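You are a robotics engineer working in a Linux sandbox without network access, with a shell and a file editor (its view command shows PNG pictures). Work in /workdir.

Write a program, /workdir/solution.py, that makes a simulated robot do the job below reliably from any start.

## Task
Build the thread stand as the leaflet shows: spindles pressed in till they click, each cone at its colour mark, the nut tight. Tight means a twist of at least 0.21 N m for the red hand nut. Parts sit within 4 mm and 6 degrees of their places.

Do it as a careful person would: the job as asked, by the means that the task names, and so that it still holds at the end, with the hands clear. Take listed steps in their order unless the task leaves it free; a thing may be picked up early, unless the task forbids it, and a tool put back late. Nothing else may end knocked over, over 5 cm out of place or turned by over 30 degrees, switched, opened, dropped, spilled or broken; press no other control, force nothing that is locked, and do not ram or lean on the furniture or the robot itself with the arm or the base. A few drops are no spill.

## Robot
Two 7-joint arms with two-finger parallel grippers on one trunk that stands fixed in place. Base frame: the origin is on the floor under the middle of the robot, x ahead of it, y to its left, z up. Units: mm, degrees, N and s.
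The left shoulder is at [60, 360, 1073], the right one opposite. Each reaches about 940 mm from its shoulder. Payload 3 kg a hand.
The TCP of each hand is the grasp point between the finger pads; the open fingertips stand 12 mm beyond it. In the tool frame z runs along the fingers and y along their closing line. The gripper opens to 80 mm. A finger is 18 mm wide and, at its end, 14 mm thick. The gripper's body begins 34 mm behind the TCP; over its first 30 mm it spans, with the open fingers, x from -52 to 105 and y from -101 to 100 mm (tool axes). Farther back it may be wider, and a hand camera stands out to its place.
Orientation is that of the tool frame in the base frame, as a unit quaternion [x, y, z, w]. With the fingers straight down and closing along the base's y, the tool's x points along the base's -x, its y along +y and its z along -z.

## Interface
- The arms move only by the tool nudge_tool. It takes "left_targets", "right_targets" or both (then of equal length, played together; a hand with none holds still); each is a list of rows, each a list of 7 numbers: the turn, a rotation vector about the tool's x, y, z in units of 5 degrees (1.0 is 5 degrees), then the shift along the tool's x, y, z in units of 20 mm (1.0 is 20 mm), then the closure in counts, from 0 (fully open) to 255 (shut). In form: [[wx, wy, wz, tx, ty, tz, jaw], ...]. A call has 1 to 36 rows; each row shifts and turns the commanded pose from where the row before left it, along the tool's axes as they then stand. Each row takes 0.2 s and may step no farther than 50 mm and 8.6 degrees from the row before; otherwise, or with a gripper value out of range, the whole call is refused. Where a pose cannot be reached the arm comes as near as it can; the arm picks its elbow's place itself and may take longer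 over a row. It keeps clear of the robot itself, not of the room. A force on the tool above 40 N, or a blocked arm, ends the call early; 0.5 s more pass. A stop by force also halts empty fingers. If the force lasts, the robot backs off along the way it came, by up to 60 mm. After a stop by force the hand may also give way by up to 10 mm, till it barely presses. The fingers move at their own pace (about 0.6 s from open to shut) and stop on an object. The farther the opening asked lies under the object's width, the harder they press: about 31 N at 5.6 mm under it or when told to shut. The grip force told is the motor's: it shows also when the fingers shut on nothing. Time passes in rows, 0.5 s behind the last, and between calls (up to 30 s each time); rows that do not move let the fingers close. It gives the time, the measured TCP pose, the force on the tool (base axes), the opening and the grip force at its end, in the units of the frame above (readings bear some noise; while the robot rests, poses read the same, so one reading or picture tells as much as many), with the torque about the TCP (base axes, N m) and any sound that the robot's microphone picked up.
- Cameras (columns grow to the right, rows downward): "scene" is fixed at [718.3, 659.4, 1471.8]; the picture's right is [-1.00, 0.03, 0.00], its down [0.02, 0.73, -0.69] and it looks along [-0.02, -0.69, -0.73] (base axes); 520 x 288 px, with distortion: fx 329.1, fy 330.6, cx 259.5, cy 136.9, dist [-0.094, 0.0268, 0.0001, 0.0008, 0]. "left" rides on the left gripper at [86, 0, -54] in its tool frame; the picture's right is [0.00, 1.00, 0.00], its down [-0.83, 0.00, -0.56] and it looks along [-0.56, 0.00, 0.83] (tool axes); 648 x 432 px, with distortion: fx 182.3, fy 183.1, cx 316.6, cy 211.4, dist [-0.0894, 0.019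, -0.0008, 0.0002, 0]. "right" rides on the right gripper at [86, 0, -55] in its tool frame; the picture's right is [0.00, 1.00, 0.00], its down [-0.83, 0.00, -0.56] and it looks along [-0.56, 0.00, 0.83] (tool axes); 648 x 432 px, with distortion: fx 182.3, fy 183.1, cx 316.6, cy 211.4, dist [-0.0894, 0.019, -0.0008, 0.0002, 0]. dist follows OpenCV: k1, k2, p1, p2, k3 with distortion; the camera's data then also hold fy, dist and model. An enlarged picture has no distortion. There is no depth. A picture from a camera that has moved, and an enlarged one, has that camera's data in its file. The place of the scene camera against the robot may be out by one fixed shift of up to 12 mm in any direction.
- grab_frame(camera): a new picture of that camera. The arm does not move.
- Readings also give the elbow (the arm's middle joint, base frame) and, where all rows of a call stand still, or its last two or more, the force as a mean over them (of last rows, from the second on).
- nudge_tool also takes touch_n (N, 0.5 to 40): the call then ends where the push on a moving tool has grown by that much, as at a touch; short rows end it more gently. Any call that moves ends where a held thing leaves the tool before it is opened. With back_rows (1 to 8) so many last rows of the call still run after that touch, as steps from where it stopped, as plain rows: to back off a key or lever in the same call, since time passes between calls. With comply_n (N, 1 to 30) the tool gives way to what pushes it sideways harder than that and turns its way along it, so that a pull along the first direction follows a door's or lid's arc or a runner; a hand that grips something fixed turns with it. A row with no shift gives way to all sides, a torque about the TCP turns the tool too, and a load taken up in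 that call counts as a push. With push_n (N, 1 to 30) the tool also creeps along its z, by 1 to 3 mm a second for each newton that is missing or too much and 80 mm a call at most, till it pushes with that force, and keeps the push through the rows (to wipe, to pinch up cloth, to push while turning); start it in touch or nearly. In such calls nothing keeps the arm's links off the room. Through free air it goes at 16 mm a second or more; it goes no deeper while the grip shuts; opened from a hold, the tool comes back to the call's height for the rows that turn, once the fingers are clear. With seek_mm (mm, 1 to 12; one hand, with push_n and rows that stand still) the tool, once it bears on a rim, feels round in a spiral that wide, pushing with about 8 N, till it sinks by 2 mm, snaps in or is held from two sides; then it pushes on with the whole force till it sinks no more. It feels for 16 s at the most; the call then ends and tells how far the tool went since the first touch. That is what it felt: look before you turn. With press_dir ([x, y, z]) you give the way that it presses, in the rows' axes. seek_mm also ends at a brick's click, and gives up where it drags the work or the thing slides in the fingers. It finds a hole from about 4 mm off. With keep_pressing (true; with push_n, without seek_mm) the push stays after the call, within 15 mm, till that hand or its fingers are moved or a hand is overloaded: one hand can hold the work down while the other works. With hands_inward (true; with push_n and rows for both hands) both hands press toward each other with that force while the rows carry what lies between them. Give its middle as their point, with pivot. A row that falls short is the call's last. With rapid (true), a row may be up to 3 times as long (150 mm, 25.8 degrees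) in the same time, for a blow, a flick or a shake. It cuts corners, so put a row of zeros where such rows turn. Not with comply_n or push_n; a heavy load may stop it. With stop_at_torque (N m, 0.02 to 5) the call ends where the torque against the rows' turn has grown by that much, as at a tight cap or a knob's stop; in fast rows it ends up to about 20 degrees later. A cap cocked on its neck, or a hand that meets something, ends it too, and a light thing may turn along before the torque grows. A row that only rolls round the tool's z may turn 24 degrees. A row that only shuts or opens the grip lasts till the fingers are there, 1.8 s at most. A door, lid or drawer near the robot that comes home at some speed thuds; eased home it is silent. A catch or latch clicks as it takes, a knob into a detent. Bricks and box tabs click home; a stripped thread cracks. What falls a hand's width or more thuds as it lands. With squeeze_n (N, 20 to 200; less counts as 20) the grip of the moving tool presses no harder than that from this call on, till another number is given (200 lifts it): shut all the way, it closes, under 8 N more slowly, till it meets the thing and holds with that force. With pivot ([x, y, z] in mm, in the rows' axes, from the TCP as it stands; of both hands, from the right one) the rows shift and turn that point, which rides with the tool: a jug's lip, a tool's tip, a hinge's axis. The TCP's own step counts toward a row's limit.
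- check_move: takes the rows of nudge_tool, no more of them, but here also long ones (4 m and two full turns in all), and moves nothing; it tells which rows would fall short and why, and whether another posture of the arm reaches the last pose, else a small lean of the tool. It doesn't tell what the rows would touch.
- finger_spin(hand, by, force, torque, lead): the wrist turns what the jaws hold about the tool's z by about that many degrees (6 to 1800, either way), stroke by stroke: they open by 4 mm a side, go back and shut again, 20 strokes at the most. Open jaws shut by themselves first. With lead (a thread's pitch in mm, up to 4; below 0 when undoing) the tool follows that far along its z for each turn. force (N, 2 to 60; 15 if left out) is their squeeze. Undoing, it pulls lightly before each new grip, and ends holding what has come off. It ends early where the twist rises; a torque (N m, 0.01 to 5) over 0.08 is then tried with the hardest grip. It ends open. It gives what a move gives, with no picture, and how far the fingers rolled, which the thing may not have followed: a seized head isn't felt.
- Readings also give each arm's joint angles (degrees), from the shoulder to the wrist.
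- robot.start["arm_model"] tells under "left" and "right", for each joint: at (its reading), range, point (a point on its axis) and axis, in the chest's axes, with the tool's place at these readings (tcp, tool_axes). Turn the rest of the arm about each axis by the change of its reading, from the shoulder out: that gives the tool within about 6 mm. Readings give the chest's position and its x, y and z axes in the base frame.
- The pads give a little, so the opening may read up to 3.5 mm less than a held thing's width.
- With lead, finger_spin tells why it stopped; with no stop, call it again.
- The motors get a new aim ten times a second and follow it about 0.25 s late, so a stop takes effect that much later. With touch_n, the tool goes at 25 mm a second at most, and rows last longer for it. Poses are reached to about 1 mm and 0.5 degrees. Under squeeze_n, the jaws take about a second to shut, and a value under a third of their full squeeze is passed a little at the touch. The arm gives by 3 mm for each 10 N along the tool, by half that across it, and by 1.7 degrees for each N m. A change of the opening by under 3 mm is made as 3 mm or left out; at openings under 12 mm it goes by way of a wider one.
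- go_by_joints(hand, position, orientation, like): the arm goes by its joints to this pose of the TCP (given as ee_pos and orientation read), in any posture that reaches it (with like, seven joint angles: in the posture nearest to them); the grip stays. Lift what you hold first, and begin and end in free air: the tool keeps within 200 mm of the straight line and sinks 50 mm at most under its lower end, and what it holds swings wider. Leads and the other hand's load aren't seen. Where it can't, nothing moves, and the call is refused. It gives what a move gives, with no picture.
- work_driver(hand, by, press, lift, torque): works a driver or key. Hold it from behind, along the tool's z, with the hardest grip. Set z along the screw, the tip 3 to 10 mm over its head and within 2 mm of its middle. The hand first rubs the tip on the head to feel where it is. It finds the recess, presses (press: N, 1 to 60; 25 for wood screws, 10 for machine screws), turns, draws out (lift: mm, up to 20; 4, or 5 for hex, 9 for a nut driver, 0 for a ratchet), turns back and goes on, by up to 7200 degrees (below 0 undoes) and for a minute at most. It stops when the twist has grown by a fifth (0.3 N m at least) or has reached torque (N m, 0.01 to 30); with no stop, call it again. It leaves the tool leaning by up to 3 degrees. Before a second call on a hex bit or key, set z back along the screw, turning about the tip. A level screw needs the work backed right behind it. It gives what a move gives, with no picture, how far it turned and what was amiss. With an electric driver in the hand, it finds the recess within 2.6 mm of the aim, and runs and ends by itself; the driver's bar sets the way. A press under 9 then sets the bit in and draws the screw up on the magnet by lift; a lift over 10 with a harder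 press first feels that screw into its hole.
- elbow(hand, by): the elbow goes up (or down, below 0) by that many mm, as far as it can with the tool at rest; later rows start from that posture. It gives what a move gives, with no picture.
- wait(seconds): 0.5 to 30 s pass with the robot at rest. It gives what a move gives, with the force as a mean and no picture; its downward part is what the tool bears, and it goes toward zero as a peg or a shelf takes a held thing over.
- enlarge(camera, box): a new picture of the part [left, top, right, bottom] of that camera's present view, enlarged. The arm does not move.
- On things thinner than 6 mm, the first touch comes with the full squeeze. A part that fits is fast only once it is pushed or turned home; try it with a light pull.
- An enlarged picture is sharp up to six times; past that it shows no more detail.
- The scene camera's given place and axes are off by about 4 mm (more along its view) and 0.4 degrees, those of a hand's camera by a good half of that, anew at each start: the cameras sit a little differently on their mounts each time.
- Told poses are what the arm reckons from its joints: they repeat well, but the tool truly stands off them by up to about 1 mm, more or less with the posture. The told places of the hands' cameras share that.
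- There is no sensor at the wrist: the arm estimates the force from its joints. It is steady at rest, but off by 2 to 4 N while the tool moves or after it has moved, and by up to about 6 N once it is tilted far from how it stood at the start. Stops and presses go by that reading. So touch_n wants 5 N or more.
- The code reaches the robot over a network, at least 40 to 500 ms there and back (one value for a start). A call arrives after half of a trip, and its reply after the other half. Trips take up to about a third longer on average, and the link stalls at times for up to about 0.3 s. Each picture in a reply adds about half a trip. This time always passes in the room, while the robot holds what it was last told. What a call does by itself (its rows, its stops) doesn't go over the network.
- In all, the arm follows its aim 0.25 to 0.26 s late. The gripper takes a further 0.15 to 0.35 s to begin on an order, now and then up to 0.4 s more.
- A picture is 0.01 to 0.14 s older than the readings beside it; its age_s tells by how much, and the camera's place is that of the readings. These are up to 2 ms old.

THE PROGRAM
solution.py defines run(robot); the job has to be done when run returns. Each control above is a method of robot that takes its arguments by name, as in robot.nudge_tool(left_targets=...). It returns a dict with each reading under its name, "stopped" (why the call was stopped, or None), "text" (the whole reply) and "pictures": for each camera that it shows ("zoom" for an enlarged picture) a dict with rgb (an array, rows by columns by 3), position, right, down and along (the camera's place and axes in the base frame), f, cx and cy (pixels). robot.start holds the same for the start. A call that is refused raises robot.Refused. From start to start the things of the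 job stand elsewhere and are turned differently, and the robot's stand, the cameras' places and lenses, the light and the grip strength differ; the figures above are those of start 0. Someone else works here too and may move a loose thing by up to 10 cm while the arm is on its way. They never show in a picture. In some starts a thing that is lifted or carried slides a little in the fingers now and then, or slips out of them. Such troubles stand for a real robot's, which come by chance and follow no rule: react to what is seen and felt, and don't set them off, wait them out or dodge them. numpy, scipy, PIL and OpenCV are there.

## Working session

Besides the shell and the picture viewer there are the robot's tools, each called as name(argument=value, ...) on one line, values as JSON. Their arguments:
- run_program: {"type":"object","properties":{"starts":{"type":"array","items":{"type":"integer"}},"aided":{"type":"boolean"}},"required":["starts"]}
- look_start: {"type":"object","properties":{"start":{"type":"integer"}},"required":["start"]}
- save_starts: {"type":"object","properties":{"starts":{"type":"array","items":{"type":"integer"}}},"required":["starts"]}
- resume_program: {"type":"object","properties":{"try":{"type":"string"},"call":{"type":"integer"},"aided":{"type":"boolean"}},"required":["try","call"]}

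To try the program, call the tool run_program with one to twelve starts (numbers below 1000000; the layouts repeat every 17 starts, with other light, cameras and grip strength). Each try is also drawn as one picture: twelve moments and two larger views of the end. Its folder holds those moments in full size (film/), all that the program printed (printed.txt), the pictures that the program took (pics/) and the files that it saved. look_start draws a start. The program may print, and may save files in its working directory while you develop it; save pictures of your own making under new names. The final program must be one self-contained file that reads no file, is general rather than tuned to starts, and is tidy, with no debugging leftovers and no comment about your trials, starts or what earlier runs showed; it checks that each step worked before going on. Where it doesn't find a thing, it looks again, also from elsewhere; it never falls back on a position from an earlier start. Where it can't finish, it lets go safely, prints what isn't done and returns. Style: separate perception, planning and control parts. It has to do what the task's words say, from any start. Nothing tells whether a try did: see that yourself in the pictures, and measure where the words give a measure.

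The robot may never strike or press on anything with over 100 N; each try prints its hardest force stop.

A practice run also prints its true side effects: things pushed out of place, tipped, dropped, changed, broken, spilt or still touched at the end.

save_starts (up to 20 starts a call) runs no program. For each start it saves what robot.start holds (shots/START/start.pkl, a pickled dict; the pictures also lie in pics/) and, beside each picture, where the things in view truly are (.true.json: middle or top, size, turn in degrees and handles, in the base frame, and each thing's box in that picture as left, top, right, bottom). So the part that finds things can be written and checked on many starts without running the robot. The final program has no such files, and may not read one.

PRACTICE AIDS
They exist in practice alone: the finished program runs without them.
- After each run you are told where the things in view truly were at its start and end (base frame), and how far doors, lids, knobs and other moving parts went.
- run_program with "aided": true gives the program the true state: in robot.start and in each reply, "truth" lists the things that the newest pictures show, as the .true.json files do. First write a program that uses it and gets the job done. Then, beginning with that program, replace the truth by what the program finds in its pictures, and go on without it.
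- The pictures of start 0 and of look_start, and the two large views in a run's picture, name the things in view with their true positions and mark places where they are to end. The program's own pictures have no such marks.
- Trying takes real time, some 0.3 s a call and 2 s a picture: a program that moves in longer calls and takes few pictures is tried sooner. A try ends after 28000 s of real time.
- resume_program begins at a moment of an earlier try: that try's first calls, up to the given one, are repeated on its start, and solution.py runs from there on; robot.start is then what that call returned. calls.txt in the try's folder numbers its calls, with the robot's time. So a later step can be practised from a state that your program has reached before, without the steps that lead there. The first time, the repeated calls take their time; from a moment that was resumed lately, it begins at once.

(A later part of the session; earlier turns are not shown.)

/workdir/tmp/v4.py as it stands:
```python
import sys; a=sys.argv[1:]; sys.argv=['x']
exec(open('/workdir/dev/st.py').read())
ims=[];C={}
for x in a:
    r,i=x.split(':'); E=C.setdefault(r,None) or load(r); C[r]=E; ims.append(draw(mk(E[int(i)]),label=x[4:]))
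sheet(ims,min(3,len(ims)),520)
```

```bash
cd /workdir && cat src/a_head.py; ls runs/035_start63 | head -30
```

```text
"""Builds the thread stand: spindles, plates, holders, cones, mast, guide bar and hand nut.

The hands lean outward, camera on the far side, which gives them the reach for the stand.
A hand's pose is the array (x, y, z, yaw, lean); a thing's place is the middle of its foot.
"""
import copy
import itertools
import re
from dataclasses import dataclass

import cv2
import numpy as np
from scipy.spatial.transform import Rotation

# ------------------------------------------------------------------ the kit (mm)
TABLE = 740.0
WORK_AREA = (510.0, 1010.0, -560.0, 520.0)
SPARE_AREA = (570.0, 880.0, -400.0, 401.0)
BASE_TOP, BOSS_TOP, SOCKET_TOP = 16.0, 32.0, 44.0
ROW_X, MARK_X = 8.0, -41.0
STATIONS = (124.0, 52.0, -52.0, -124.0)
COLOURS = ("red", "white", "blue", "yellow")
RACK_FLOOR, RACK_PITCH = 5.0, 45.0
SPINDLE_LOOSE, SPINDLE_HOME, MAST_HOME = 23.0, 16.0, 16.0
MAST_SHOULDER, MAST_TENON, BAR_SEAT = 189.0, 200.0, 190.0
THREAD_TURNS, TIGHT = 6.0, 0.21
HEIGHT = {"plate": 10.0, "holder": 34.0, "cone": 108.0, "nut": 16.0, "bar": 12.0,
          "spindle": 100.0, "mast": 213.0, "rack": 25.0,
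          "fallen spindle": 10.0, "fallen holder": 32.0, "fallen cone": 54.0, "fallen mast": 16.0,
          "tumbled plate": 56.0, "tumbled holder": 44.0, "tumbled nut": 34.0}
COUNT = {"spindle": 4, "plate": 4, "holder": 4, "cone": 4, "mast": 1, "bar": 1, "nut": 1}

# Things are stacks of upright rounded prisms: x, y, half length, half width, radius, top.
SHAPES = {
    "plate": [(0, 0, 0, 0, 28, 10)],
    "holder": [(0, 0, 0, 0, 15, 34)],
    "cone": [(0, 0, 0, 0, 27, 35), (0, 0, 0, 0, 24, 70), (0, 0, 0, 0, 20.5, 98),
             (0, 0, 0, 0, 10, 108)],
    "nut": [(0, 0, 0, 0, 15, 16)],
    "bar": [(0, 0, 11, 140, 0, 13)],
    "spindle": [(0, 0, 0, 0, 5, 100)],
    "mast": [(0, 0, 8, 8, 0, MAST_SHOULDER), (0, 0, 5.5, 5.5, 0, MAST_TENON), (0, 0, 0, 0, 4, 213)],
    "rack": [(0, 0, 31, 115, 0, HEIGHT["rack"])],
    "base": [(0, 0, 55, 160, 0, BASE_TOP), (ROW_X, 0, 13.5, 13.5, 0, SOCKET_TOP),
             *((ROW_X, y, 0, 0, 12, BOSS_TOP) for y in STATIONS)],
    "leaflet": [(150 + low / 4, 0, 150 - low / 4, 220, 0, high)
                for low, high in itertools.pairwise((0, 20, 50, 90, 140, 200, 280, 400))],
    "fallen spindle": [(0, 0, 50, 5, 0, 10)],
    "fallen holder": [(0, 0, 17, 16, 0, 32)],
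    "fallen cone": [(-36, 0, 18, 27, 0, 53), (0, 0, 18, 23.5, 0, 47), (36, 0, 18, 20, 0, 40)],
    "fallen mast": [(0, 0, 107, 8, 0, 16)],
    "tumbled plate": [(0, 0, 0, 0, 28, 56)],
    "tumbled holder": [(0, 0, 0, 0, 20, 44)],
    "tumbled nut": [(0, 0, 0, 0, 16, 34)],
    "mark": [(0, 0, 6.5, 16, 0, 1)],
}

# Parts that may be dropped: the radius at the foot, and the degrees by which the side tapers.
# A fallen part lies on its side; its yaw and slope lead from its foot to its top.
# A tumbled part is a squat one at any tilt, taken for a ball; it rises along its yaw.
# The place of either is under its middle.
TAPERS = {"spindle": (5.0, 0.0), "holder": (16.5, 5.2), "cone": (27.8, 5.1), "mast": (8.0, 0.0),
          "plate": (27.7, 0.0), "nut": (14.8, 0.0)}
TILTS = {"plate": (0, 20, 35, 50, 65, 78, 90), "nut": (0, 30, 55, 90), "holder": (0, 30, 150, 180)}

# ------------------------------------------------------------------ the hand (tool frame, mm)
CAMERA_PLACE = np.array([85.5, 0.0, -54.3])
CAMERA_AXES = np.array([[0.0, 1.0, 0.0], [-0.8269, 0.0, -0.5624], [-0.5624, 0.0, 0.8269]])
FINGERTIP_DROP, LOWEST_TCP, WRIST_TO_TCP = 14.7, 16.0, 300.0
WIDE_TURN = 100.0
UP = np.array([0.0, 0.0, 1.0])


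@dataclass(eq=False)
class Thing:
    """Something on the table, as it was seen or as it is to stand."""
    kind: str
    place: np.ndarray
    yaw: float = 0.0
    colour: str = ""
    slope: float = 0.0
    tilt: float = 0.0

    @property
    def name(self):
        return f"{self.colour} {self.kind}".strip()

    @property
    def part(self):
        return self.kind.split()[-1]

    def point(self, x=0.0, y=0.0, z=0.0):
        return self.place + turned((x, y, z + self.slope * x), self.yaw)


def radius_at(kind, height):
    radius, taper = TAPERS[kind]
    return radius - height * np.sin(np.radians(taper))


def heading(yaw):
    return np.array([np.cos(np.radians(yaw)), np.sin(np.radians(yaw)), 0.0])


def turned(points, yaw):
    return Rotation.from_euler("z", yaw, degrees=True).apply(points)


def bearing(vector):
    return np.degrees(np.arctan2(vector[..., 1], vector[..., 0]))


def wrap(angle, period=360.0):
    return (angle + period / 2) % period - period / 2


def apart(a, b):
    return float(np.hypot(a[0] - b[0], a[1] - b[1]))


def around(place, reach):
    return (max(place[0] - reach, WORK_AREA[0]), min(place[0] + reach, WORK_AREA[1]),
            max(place[1] - reach, WORK_AREA[2]), min(place[1] + reach, WORK_AREA[3]))


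def within(place, area):
    return area[0] < place[0] < area[1] and area[2] < place[1] < area[3]


def attitude(poses):
    yaw, lean = np.asarray(poses)[..., 3], np.asarray(poses)[..., 4]
    return Rotation.from_euler("ZYX", np.stack([yaw, -lean, 180 + 0 * yaw], -1), degrees=True)


def shifted(pose, shift):
    return pose + np.r_[shift, 0.0, 0.0]


def prisms(things, swell=0.0):
    """Rows of x, y, yaw, half length, half width, radius and top, in the base frame."""
    return np.array([(*thing.point(x, y)[:2], thing.yaw, length, width, radius + swell,
                      thing.place[2] + top)
                     for thing in things
                     for x, y, length, width, radius, top in SHAPES[thing.kind]]).reshape(-1, 7)


def underside(kind):
    """Points over the underside of a thing, from the middle of its foot."""
    def span(middle, half):
        return middle + np.linspace(-half, half, int(half / 7) + 2)

    return np.array([(along, across, 0.0) for x, y, length, width, radius, _ in SHAPES[kind]
                     for along in span(x, length + radius) for across in span(y, width + radius)])


def floor(points, solids):
    """The height of what lies under each point: the top of a prism, or else the table."""
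    return np.max([np.where(side_distance(points, prism) < 1e-9, prism[6], TABLE) for prism in solids], 0)


def side_distance(points, prism):
    x, y, yaw, length, width, radius, _ = prism
    offset = points[..., :2] - (x, y)
    along, across = (np.abs(offset @ heading(yaw + turn)[:2]) for turn in (0, 90))
    return np.hypot(np.maximum(along - length, 0), np.maximum(across - width, 0)) - radius


calls.txt
film
film.png
log.txt
pics
printed.txt
solution.py
state_00.pkl
state_01.pkl
state_02.pkl
views.pkl
```

```bash
cd /workdir && grep -n "!!\|SAB\|survey\|sab\|====" runs/035_start63/log.txt | cut -c1-200 | head -60; ls runs/035_start63/film
```

```text
3:  survey 2 s0 p2 h3 c3 m0 b1 n1
4:  survey 3 s5 p4 h4 c3 m0 b1 n1
8:  survey 4 s5 p4 h4 c3 m0 b1 n1
22:==== ('spindle', 124.0)
26:  survey 9 s4 p4 h4 c3 m1 b1 n1
33:NOTE sabotage [ 824.2 -318.8  966.     4.6   40.2] 0.0
34:!! Trying again: dropped 32.
38:  survey 11 s3 p4 h4 c4 m1 b1 n1
42:  survey 12 s3 p4 h4 c4 m1 b1 n1
48:  survey 14 s3 p4 h4 c4 m1 b1 n1
53:  survey 16 s3 p4 h4 c4 m1 b1 n1
56:  survey 17 s3 p4 h4 c4 m1 b1 n1
60:  survey 18 s4 p4 h4 c4 m1 b1 n1
65:  survey 19 s4 p4 h4 c4 m1 b1 n1
73:NOTE sabotage [ 802.7 -305.3  977.9    5.2   39.9] 0.0
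74:!! Trying again: dropped 69.
78:  survey 21 s3 p4 h4 c4 m1 b1 n1
82:  survey 22 s3 p4 h4 c4 m1 b1 n1
88:  survey 24 s3 p4 h4 c4 m1 b1 n1
95:  survey 27 s3 p4 h4 c4 m1 b1 n1
100:  survey 29 s3 p4 h4 c4 m1 b1 n1
123:  survey 31 s3 p4 h4 c4 m1 b1 n1
129:  survey 33 s3 p4 h4 c4 m1 b1 n1
153:  survey 36 s4 p4 h4 c4 m1 b1 n1
174:==== ('spindle', 52.0)
179:  survey 41 s3 p4 h4 c4 m1 b1 n1
202:==== ('spindle', -52.0)
203:!! Trying again: no spindle is to be had.
207:  survey 46 s2 p4 h4 c4 m1 b1 n1
211:  survey 47 s2 p4 h4 c4 m1 b1 n1
213:!! Trying again: no spindle is to be had.
217:  survey 48 s2 p4 h4 c4 m1 b1 n1
221:  survey 49 s2 p4 h4 c4 m1 b1 n1
223:!! Trying again: no spindle is to be had.
227:  survey 50 s2 p4 h4 c4 m1 b1 n1
231:  survey 51 s2 p4 h4 c4 m1 b1 n1
233:!! LOST no spindle is to be had
00_0s.png
01_34s.png
02_58s.png
03_85s.png
04_115s.png
05_153s.png
06_188s.png
07_248s.png
08_312s.png
09_395s.png
10_477s.png
11_552s.png
```

View /workdir/runs/035_start63/film.png

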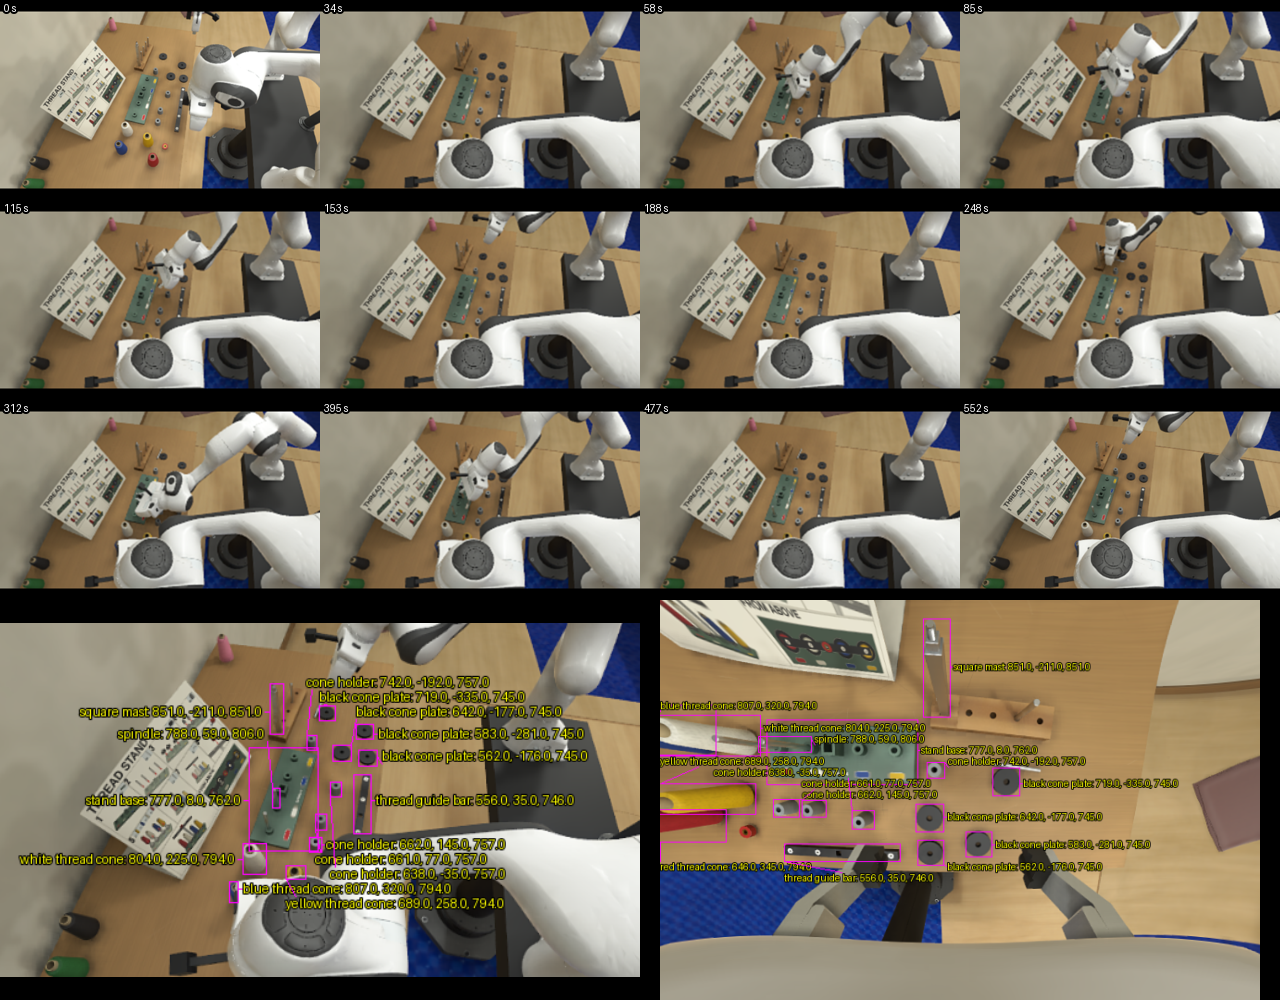

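```bash
cd /workdir && cat dev/tail.py; cat dev/st.py; sed -n 1,175p runs/035_start63/log.txt | grep -v "^    " | cut -c1-260
```

```text
# ======== DEV HARNESS
import pickle,time,traceback,os,sys
np.set_printoptions(precision=1,suppress=True,linewidth=200)
LOG=open('log.txt','w'); VIEWS=[]; STATE={'calls':0,'truth':None,'time':0}
def log(*a): print(*a,file=LOG,flush=True)
_print=print
def print(*a,**k):
    if 'file' in k: _print(*a,**k)
    else: _print('!!',*a,file=LOG,flush=True); ONLY and 'LOST' not in a or _print(*a)
class Spy:
    def __init__(s,r): s.r=r; s.start=r.start; s.Refused=r.Refused
    def __getattr__(s,n):
        f=getattr(s.r,n)
        def g(**k):
            o=f(**k); STATE['calls']+=1; STATE['time']=o.get('time',STATE['time'])
            if o.get('truth'): STATE['truth']=o['truth']
            return o
        return g
def _wrap(cls,name,after=None,before=None):
    f=getattr(cls,name)
    def g(s,*a,**k):
        if before: before(s,*a,**k)
        r=f(s,*a,**k)
        if after: after(s,r,*a,**k)
        return r
    setattr(cls,name,g)
def _extra(t): return [l.replace('the force on the tool changed by as much as was asked','touch').replace('the commanded pose now','cmd')[:130] for l in t.split('\n') if not (l.startswith(('left','right','chest','time')) and ': ' in l and (l.split(': ')[1][:1] in '[-0123456789'))]
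def _pl(f):
    def g(s,p,*a,**k):
        try: return f(s,p,*a,**k)
        finally: _plog(s,0,p,*a,**k)
    return g
Arm.play=_pl(Arm.play)
_plog=(lambda s,r,p,*a,**k: log('   ',STATE['calls'],s.side[0],p[-1],'e',s.pose-p[-1],'F',s.force,'T',s.twist,'g',s.gap,'q%d,%d'%tuple(s.joints[1:3]),'touch' if 'touch_n' in k else '',_extra(s.text) or ''))
_wrap(Arm,'grip',lambda s,r,o: log('   ',STATE['calls'],s.side[0],'grip',o,s.gap,s.pose,'F',s.force,'T',s.twist,_extra(s.text) or ''))
def _tr(th):
    T=[t for t in STATE['truth'] or [] if (th.colour or {'boss':'base','socket':'base','stud':'mast'}.get(th.kind,th.kind)) in t['name'] and apart(t['centre'],th.place)<(30 if th.kind not in('boss',) else 140)]
    return [(t['centre'][:2],t['foot_top_z'],t['yaw'],t['tilt']) for t in T]
_fo=fit_outline
def fit_outline(*a,**k):
    r=_fo(*a,**k); STATE['q']=r[2]; STATE.setdefault('qs',[]).append(r); return r
_rec=recognise
def recognise(view,thing,reach,rise=(),**k):
    STATE['qs']=[]; r=_rec(view,thing,reach,rise,**k); VIEWS[-1]['thing']=dict(thing.__dict__); VIEWS[-1]['rise']=rise
    if r: STATE['q']=[x[2] for x in STATE['qs'] if x[0] is r.place][0]
    log('  see',len(VIEWS)-1,thing.name,thing.place,'d',r.place-thing.place if r else None,'yaw %.1f'%r.yaw if r else '','q %.2f'%STATE['q'],_tr(thing)); return r
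VF=open('views.pkl','wb')
def _flush():
    if VIEWS and VIEWS[-1]: pickle.dump(VIEWS[-1],VF); VF.flush(); VIEWS[-1]=None
def _held(s,r,th,*a,**k):
    h=s.hold
    for t in STATE['truth'] or []:
        if h.thing.kind in t['name'] and np.linalg.norm(t['centre']-s.pose[:3])<(110 if h.thing.kind=='mast' else 60) and (h.thing.kind=='cone')==('thread cone' in t['name']):
            log('  held',t['name'],'true centre in hand frame',turned(t['centre']-s.pose[:3],-s.pose[3]),'model',attitude((0,0,0,0,s.pose[4])).apply(h.foot)+HEIGHT[h.thing.kind]/2*UP,'tilt',t['tilt'])
_wrap(Arm,'sight_held',_held)
def _lost(s):
    log('RECOVER',[(t['name'],t['centre'],t['yaw'],t['tilt']) for t in STATE['truth'] or [] if t['tilt']>3 and 'leaflet' not in t['name']])
_wrap(Builder,'recover',lambda s,r,a: _lost(s))
_wrap(Builder,'take_dropped',before=lambda s,arm,t: log('NOTE take',t.thing.name,t.grip,t.pick,'->',t.goal.thing.kind,t.release,round(t.opening)))
_wrap(Builder,'put_back',before=lambda s,arm: log('NOTE put back'))
_rf=recognise_dropped
def recognise_dropped(view,g):
    STATE['qs']=[]; r=_rf(view,g); VIEWS[-1]['guess']=dict(g.__dict__)
    log('NOTE fallen' if r else ' note fallen',len(VIEWS)-1,(r or g).name,(r or g).place,round((r or g).yaw),(r or g).tilt,'q %.2f'%max(x[2] for x in STATE['qs']),bool(r),[(t['centre'],t['yaw'],t['tilt']) for t in STATE['truth'] or [] if g.part in t['name'] and apart(t['centre'],g.place)<40]); return r
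_ss=spot_standing
def spot_standing(view,*a):
    STATE['qs']=[]; r=_ss(view,*a); r and log('NOTE standing',len(VIEWS)-1,r.name,r.place,round(r.yaw),'q %.2f'%max(x[2] for x in STATE['qs'])); return r
SAB={}
_play=Arm.play
def _sab(s,path,rest=1,**k):
    if s.hold and s.hold.in_sight and SAB.get(s.hold.thing.kind) and len(path)>9 and np.ptp(path[:,:2],axis=0).max()>60:
        rng=np.random.default_rng(int(s.pose[0]*100+s.pose[1]*10+STATE['calls']))
        if rng.random()<SAB.get('p',1):
            SAB[s.hold.thing.kind]-=1; n=rng.integers(1,len(path)-4); key=f'{s.side}_targets'; rows=s.rows(path)[key]
            for r in rows[n:]: r[6]=255*(1-min(s.gap+12,80)/80)
            for i in range(0,len(rows),36): s.read(s.robot.nudge_tool(**{key:rows[i:i+36]}),path[min(i+18,len(path)-1),3])
            s.command(s.pose); s.grip(0.0); log('NOTE sabotage',path[min(n+2,len(path)-1)],s.gap); raise Trouble('dropped %d'%STATE['calls'])
    return _play(s,path,rest,**k)
Arm.play=_sab
_take=Builder.take
def _slide(s,arm,thing,pose):
    if SAB.get('slide '+thing.kind):
        d=SAB['slide '+thing.kind].pop(0); log('NOTE slide',d); thing=Thing(thing.kind,thing.place+d*UP,thing.yaw,thing.colour); pose=shifted(pose,d*UP)
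    return _take(s,arm,thing,pose)
Builder.take=_slide
_wrap(Arm,'take_posture',lambda s,r,p: log('NOTE posture',s.side,s.joints,s.pose-p))
_read=Arm.read
def _rd(s,reply,y): s.text=reply['text']; _read(s,reply,y)
Arm.read=_rd
def _keep(s,v,picture,tcp,tool=None):
    _flush(); p=dict(picture); p['rgb']=cv2.imencode('.png',p['rgb'])[1]
    VIEWS.append(dict(pic=p,origin=v.origin,axes=v.axes,wood=s.wood,tcp=tcp,truth=STATE['truth'],side=s.side,call=STATE['calls']))
_wrap(Camera,'view',_keep)
_wrap(Camera,'calibrate_on_parallax',lambda s,r,t,c,d: log('  parallax',d,c,s.place))
_wrap(Builder,'pick',before=lambda s,arm,t: log('PICK',t.thing.name,t.thing.place,t.grip,t.pick,'->',t.release))
_wrap(Builder,'survey',lambda s,r,*a,**k: log('  survey',len(VIEWS)-1,' '.join('%s%d'%(k[0],sum(t.kind==k for t in s.scene.loose)) for k in COUNT)))
def _save(b,i):
    d=dict(step=i,scene=b.scene,arms={k:({n:v for n,v in a.__dict__.items() if n not in('robot','camera')},{n:v for n,v in a.camera.__dict__.items() if n!='robot'}) for k,a in b.arms.items()})
    pickle.dump(_plain(d),open('state_%02d.pkl'%i,'wb')); log('STEP',i,'calls',STATE['calls'],'time',STATE['time'])
def _plain(o):
    if isinstance(o,(Thing,Scene,Linkage,View,Hold,Grip)): return ('@',type(o).__name__,_plain(o.__dict__))
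    if isinstance(o,dict): return {k:_plain(v) for k,v in o.items()}
    if type(o) in(list,tuple): return type(o)(_plain(v) for v in o)
    return o
def _rich(o):
    if type(o) is tuple and len(o)==3 and isinstance(o[0],str) and o[0]=='@':
        r=object.__new__(globals()[o[1]]); r.__dict__.update(_rich(o[2])); return r
    if isinstance(o,dict): return {k:_rich(v) for k,v in o.items()}
    if type(o) in(list,tuple): return type(o)(_rich(v) for v in o)
    return o
def _load(robot,blob):
    d=_rich(pickle.loads(blob)); b=object.__new__(Builder); b.robot=robot; b.underway=False; b.scene=d['scene']; b.arms={}
    for k,(a,c) in d['arms'].items():
        arm=object.__new__(Arm); arm.__dict__.update(a); arm.robot=robot; arm.camera=object.__new__(Camera); arm.camera.__dict__.update(c); arm.camera.robot=robot; b.arms[k]=arm
    b.linkages={k:a.linkage for k,a in b.arms.items()}
    for a in b.arms.values(): a.__dict__.setdefault('cramped',False)
    return b,d['step']
def run(robot):
    robot=Spy(robot); t0=time.time(); skip=None
    try:
        if RESUME: b,first=_load(robot,open(RESUME,'rb').read())
        else: b=Builder(robot); b.get_ready(); first=0
        for i,step in enumerate(b.steps()):
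            if i<first or (ONLY and i not in ONLY) or step[0]==skip: continue
            _save(b,i); log('====',step)
            try: b.fit(*step)
            except Lost as e:
                print('LOST',e)
                if not ONLY: raise
                skip=step[0]
                b.withdraw(); b.underway=False
        _save(b,19)
        if 'extra' in globals(): extra(b)
        else: b.withdraw(); b.robot.grab_frame(camera='scene'); log('FINAL',[(t['name'],t['centre'],t['yaw'],t['tilt']) for t in STATE['truth'] or [] if re.search('bar|mast|nut|base',t['name'])])
    except Exception:
        log(traceback.format_exc()); _print(traceback.format_exc().split('\n')[-2][-100:])
        try:
            for a in b.arms.values(): a.wide()
            robot.grab_frame(camera='scene'); log([(t['name'],t['centre'],t['tilt']) for t in STATE['truth'] if t['tilt']>3])
        except Exception: pass
    finally:
        _flush(); log('END',STATE['calls'],STATE['time'],'real',round(time.time()-t0),'cpu',round(time.process_time()))
import sys; _a=sys.argv; sys.argv=['x']
exec(open('/workdir/dev/vw.py').read()); sys.argv=_a
exec(''.join(open(f'/workdir/src/{n}.py').read() for n in ('c_plan','d_arm','e_job')))
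def _rich(o):
    if type(o) is tuple and len(o)==3 and isinstance(o[0],str) and o[0]=='@':
        r=object.__new__(globals()[o[1]]); r.__dict__.update(_rich(o[2])); return r
    if isinstance(o,dict): return {k:_rich(v) for k,v in o.items()}
    if type(o) in(list,tuple): return type(o)(_rich(v) for v in o)
    return o
def state(run,i):
    d=_rich(pickle.load(open(f'/workdir/runs/{run}/state_{i:02d}.pkl','rb')))
    d['scene'].__dict__.setdefault('doubted',[])
    return d['scene'],{k:a[0]['linkage'] for k,a in d['arms'].items()}
def step_of(run,call):
    s=None
    for l in open(f'/workdir/runs/{run}/log.txt'):
        if l.startswith('STEP') and int(l.split()[3])<=call: s=int(l.split()[1])
    return s
  survey 2 s0 p2 h3 c3 m0 b1 n1
  survey 3 s5 p4 h4 c3 m0 b1 n1
  survey 4 s5 p4 h4 c3 m0 b1 n1
  see 5 socket [786.6   7.3 740. ] d [-1.2 -0.4  0. ] yaw -2.8 q 0.68 [([777.0, 8.0], [740.0, 784.0], -93.0, 0)]
  see 6 socket [786.6   7.3 740. ] d [-1.4  0.1  0. ] yaw -2.8 q 0.65 [([777.0, 8.0], [740.0, 784.0], -93.0, 0)]
  parallax [ 0.2 -0.5  0. ] 170.30000000000007 [ 87.   -1.5 -59.3]
  see 7 socket [785.2   7.4 740. ] d [ 0.2 -1.9  0. ] yaw -2.8 q 0.66 [([777.0, 8.0], [740.0, 784.0], -93.0, 0)]
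  see 8 socket [785.2   7.4 740. ] d [-0.  -1.2  0. ] yaw -2.8 q 0.62 [([777.0, 8.0], [740.0, 784.0], -93.0, 0)]
  parallax [ 0.2 -0.7  0. ] 170.19999999999993 [ 82.7   0.2 -50.2]
STEP 0 calls 22 time 54.0
==== ('spindle', 124.0)
PICK spindle [ 834.1 -390.7  745. ] Grip(side='right', lean=40, behind=0, above=76) [ 834.1 -390.7  821.     0.    40. ] -> [791.2 130.  839.   32.2  40. ]
  survey 9 s4 p4 h4 c3 m1 b1 n1
  see 10 spindle [ 834.1 -390.7  745. ] d [ 0.2 -0.7  0. ] yaw 0.0 q 0.75 []
NOTE sabotage [ 824.2 -318.8  966.     4.6   40.2] 0.0
!! Trying again: dropped 32.
  survey 11 s3 p4 h4 c4 m1 b1 n1
  survey 12 s3 p4 h4 c4 m1 b1 n1
  see 13 spindle [791.2 130.  763. ] d None  q 0.44 []
  survey 14 s3 p4 h4 c4 m1 b1 n1
 note fallen 15 fallen spindle [732.   -8.1 756. ] 78 0.0 q 0.47 False []
  survey 16 s3 p4 h4 c4 m1 b1 n1
  survey 17 s3 p4 h4 c4 m1 b1 n1
  survey 18 s4 p4 h4 c4 m1 b1 n1
RECOVER []
PICK spindle [ 841.8 -301.   745. ] Grip(side='right', lean=40, behind=0, above=88) [ 841.8 -301.   833.     5.    40. ] -> [791.2 130.  851.   32.2  40. ]
  survey 19 s4 p4 h4 c4 m1 b1 n1
  see 20 spindle [ 841.8 -301.   745. ] d [ 0.6 -0.7  0. ] yaw 0.0 q 0.76 []
NOTE sabotage [ 802.7 -305.3  977.9    5.2   39.9] 0.0
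!! Trying again: dropped 69.
  survey 21 s3 p4 h4 c4 m1 b1 n1
  survey 22 s3 p4 h4 c4 m1 b1 n1
  see 23 spindle [791.2 130.  763. ] d None  q 0.43 []
  survey 24 s3 p4 h4 c4 m1 b1 n1
 note fallen 25 fallen spindle [730.  -10.3 756. ] 78 0.0 q 0.48 False []
NOTE standing 25 spindle [ 730.8 -218.9  740. ] -8 q 0.72
  see 26 spindle [ 730.8 -218.9  740. ] d None  q 0.31 []
  survey 27 s3 p4 h4 c4 m1 b1 n1
NOTE fallen 28 fallen spindle [ 756.3 -296.9  740. ] -6 0.0 q 0.65 True []
RECOVER []
  survey 29 s3 p4 h4 c4 m1 b1 n1
NOTE fallen 30 fallen spindle [ 756.3 -297.1  740. ] -6 0.0 q 0.64 True []
NOTE take fallen spindle Grip(side='right', lean=np.float64(0.0), behind=-22.0, above=16.0) [ 778.2 -299.2  756.    -5.5    0. ] -> fallen spindle [ 622. -390.  756.    0.    0.] 42
  survey 31 s3 p4 h4 c4 m1 b1 n1
NOTE fallen 32 fallen spindle [ 600.7 -385.9  740. ] 0 0.0 q 0.62 True []
NOTE posture right [15.5, 4.5, -3.2, 116.7, -8.5, 34.8, -161.6] [-0.2  0.1  0.2 -0.1 -0.2]
  survey 33 s3 p4 h4 c4 m1 b1 n1
NOTE fallen 34 fallen spindle [ 601.4 -386.4  740. ] 0 0.0 q 0.63 True []
NOTE take fallen spindle Grip(side='right', lean=66.0, behind=0, above=72.0) [ 623.4 -386.4  756.     0.   -24. ] -> spindle [787.7  58.1 835.  -12.8  66. ] 24
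  see 35 spindle [787.7  58.1 763. ] d [1.5 0.7 0. ] yaw -2.8 q 0.78 []
PICK spindle [787.7  58.1 763. ] Grip(side='left', lean=25, behind=0, above=76) [787.7  58.1 839.  -22.8  25. ] -> [791.2 130.  839.  -17.8  25. ]
  survey 36 s4 p4 h4 c4 m1 b1 n1
  see 37 spindle [787.7  58.1 763. ] d [1.4 1.7 0. ] yaw -2.8 q 0.74 []
  see 38 spindle [ -0.5  -0.  -76.9] d [0.4 0.1 0. ] yaw 20.0 q 0.72 []
  see 39 boss [791.2 130.  740. ] d [-0.1  1.5  0. ] yaw -2.8 q 0.63 [([777.0, 8.0], [740.0, 784.0], -93.0, 0)]
  see 40 spindle [791.  131.5 756. ] d [ 1.2 -0.1  0. ] yaw -2.8 q 0.73 []
STEP 1 calls 162 time 365.5
==== ('spindle', 52.0)
```

```bash
cd /workdir && python3 tmp/v4.py 035_start63:47 035_start63:41 035_start63:36 035_start63:21
```

```text
(no output)
```

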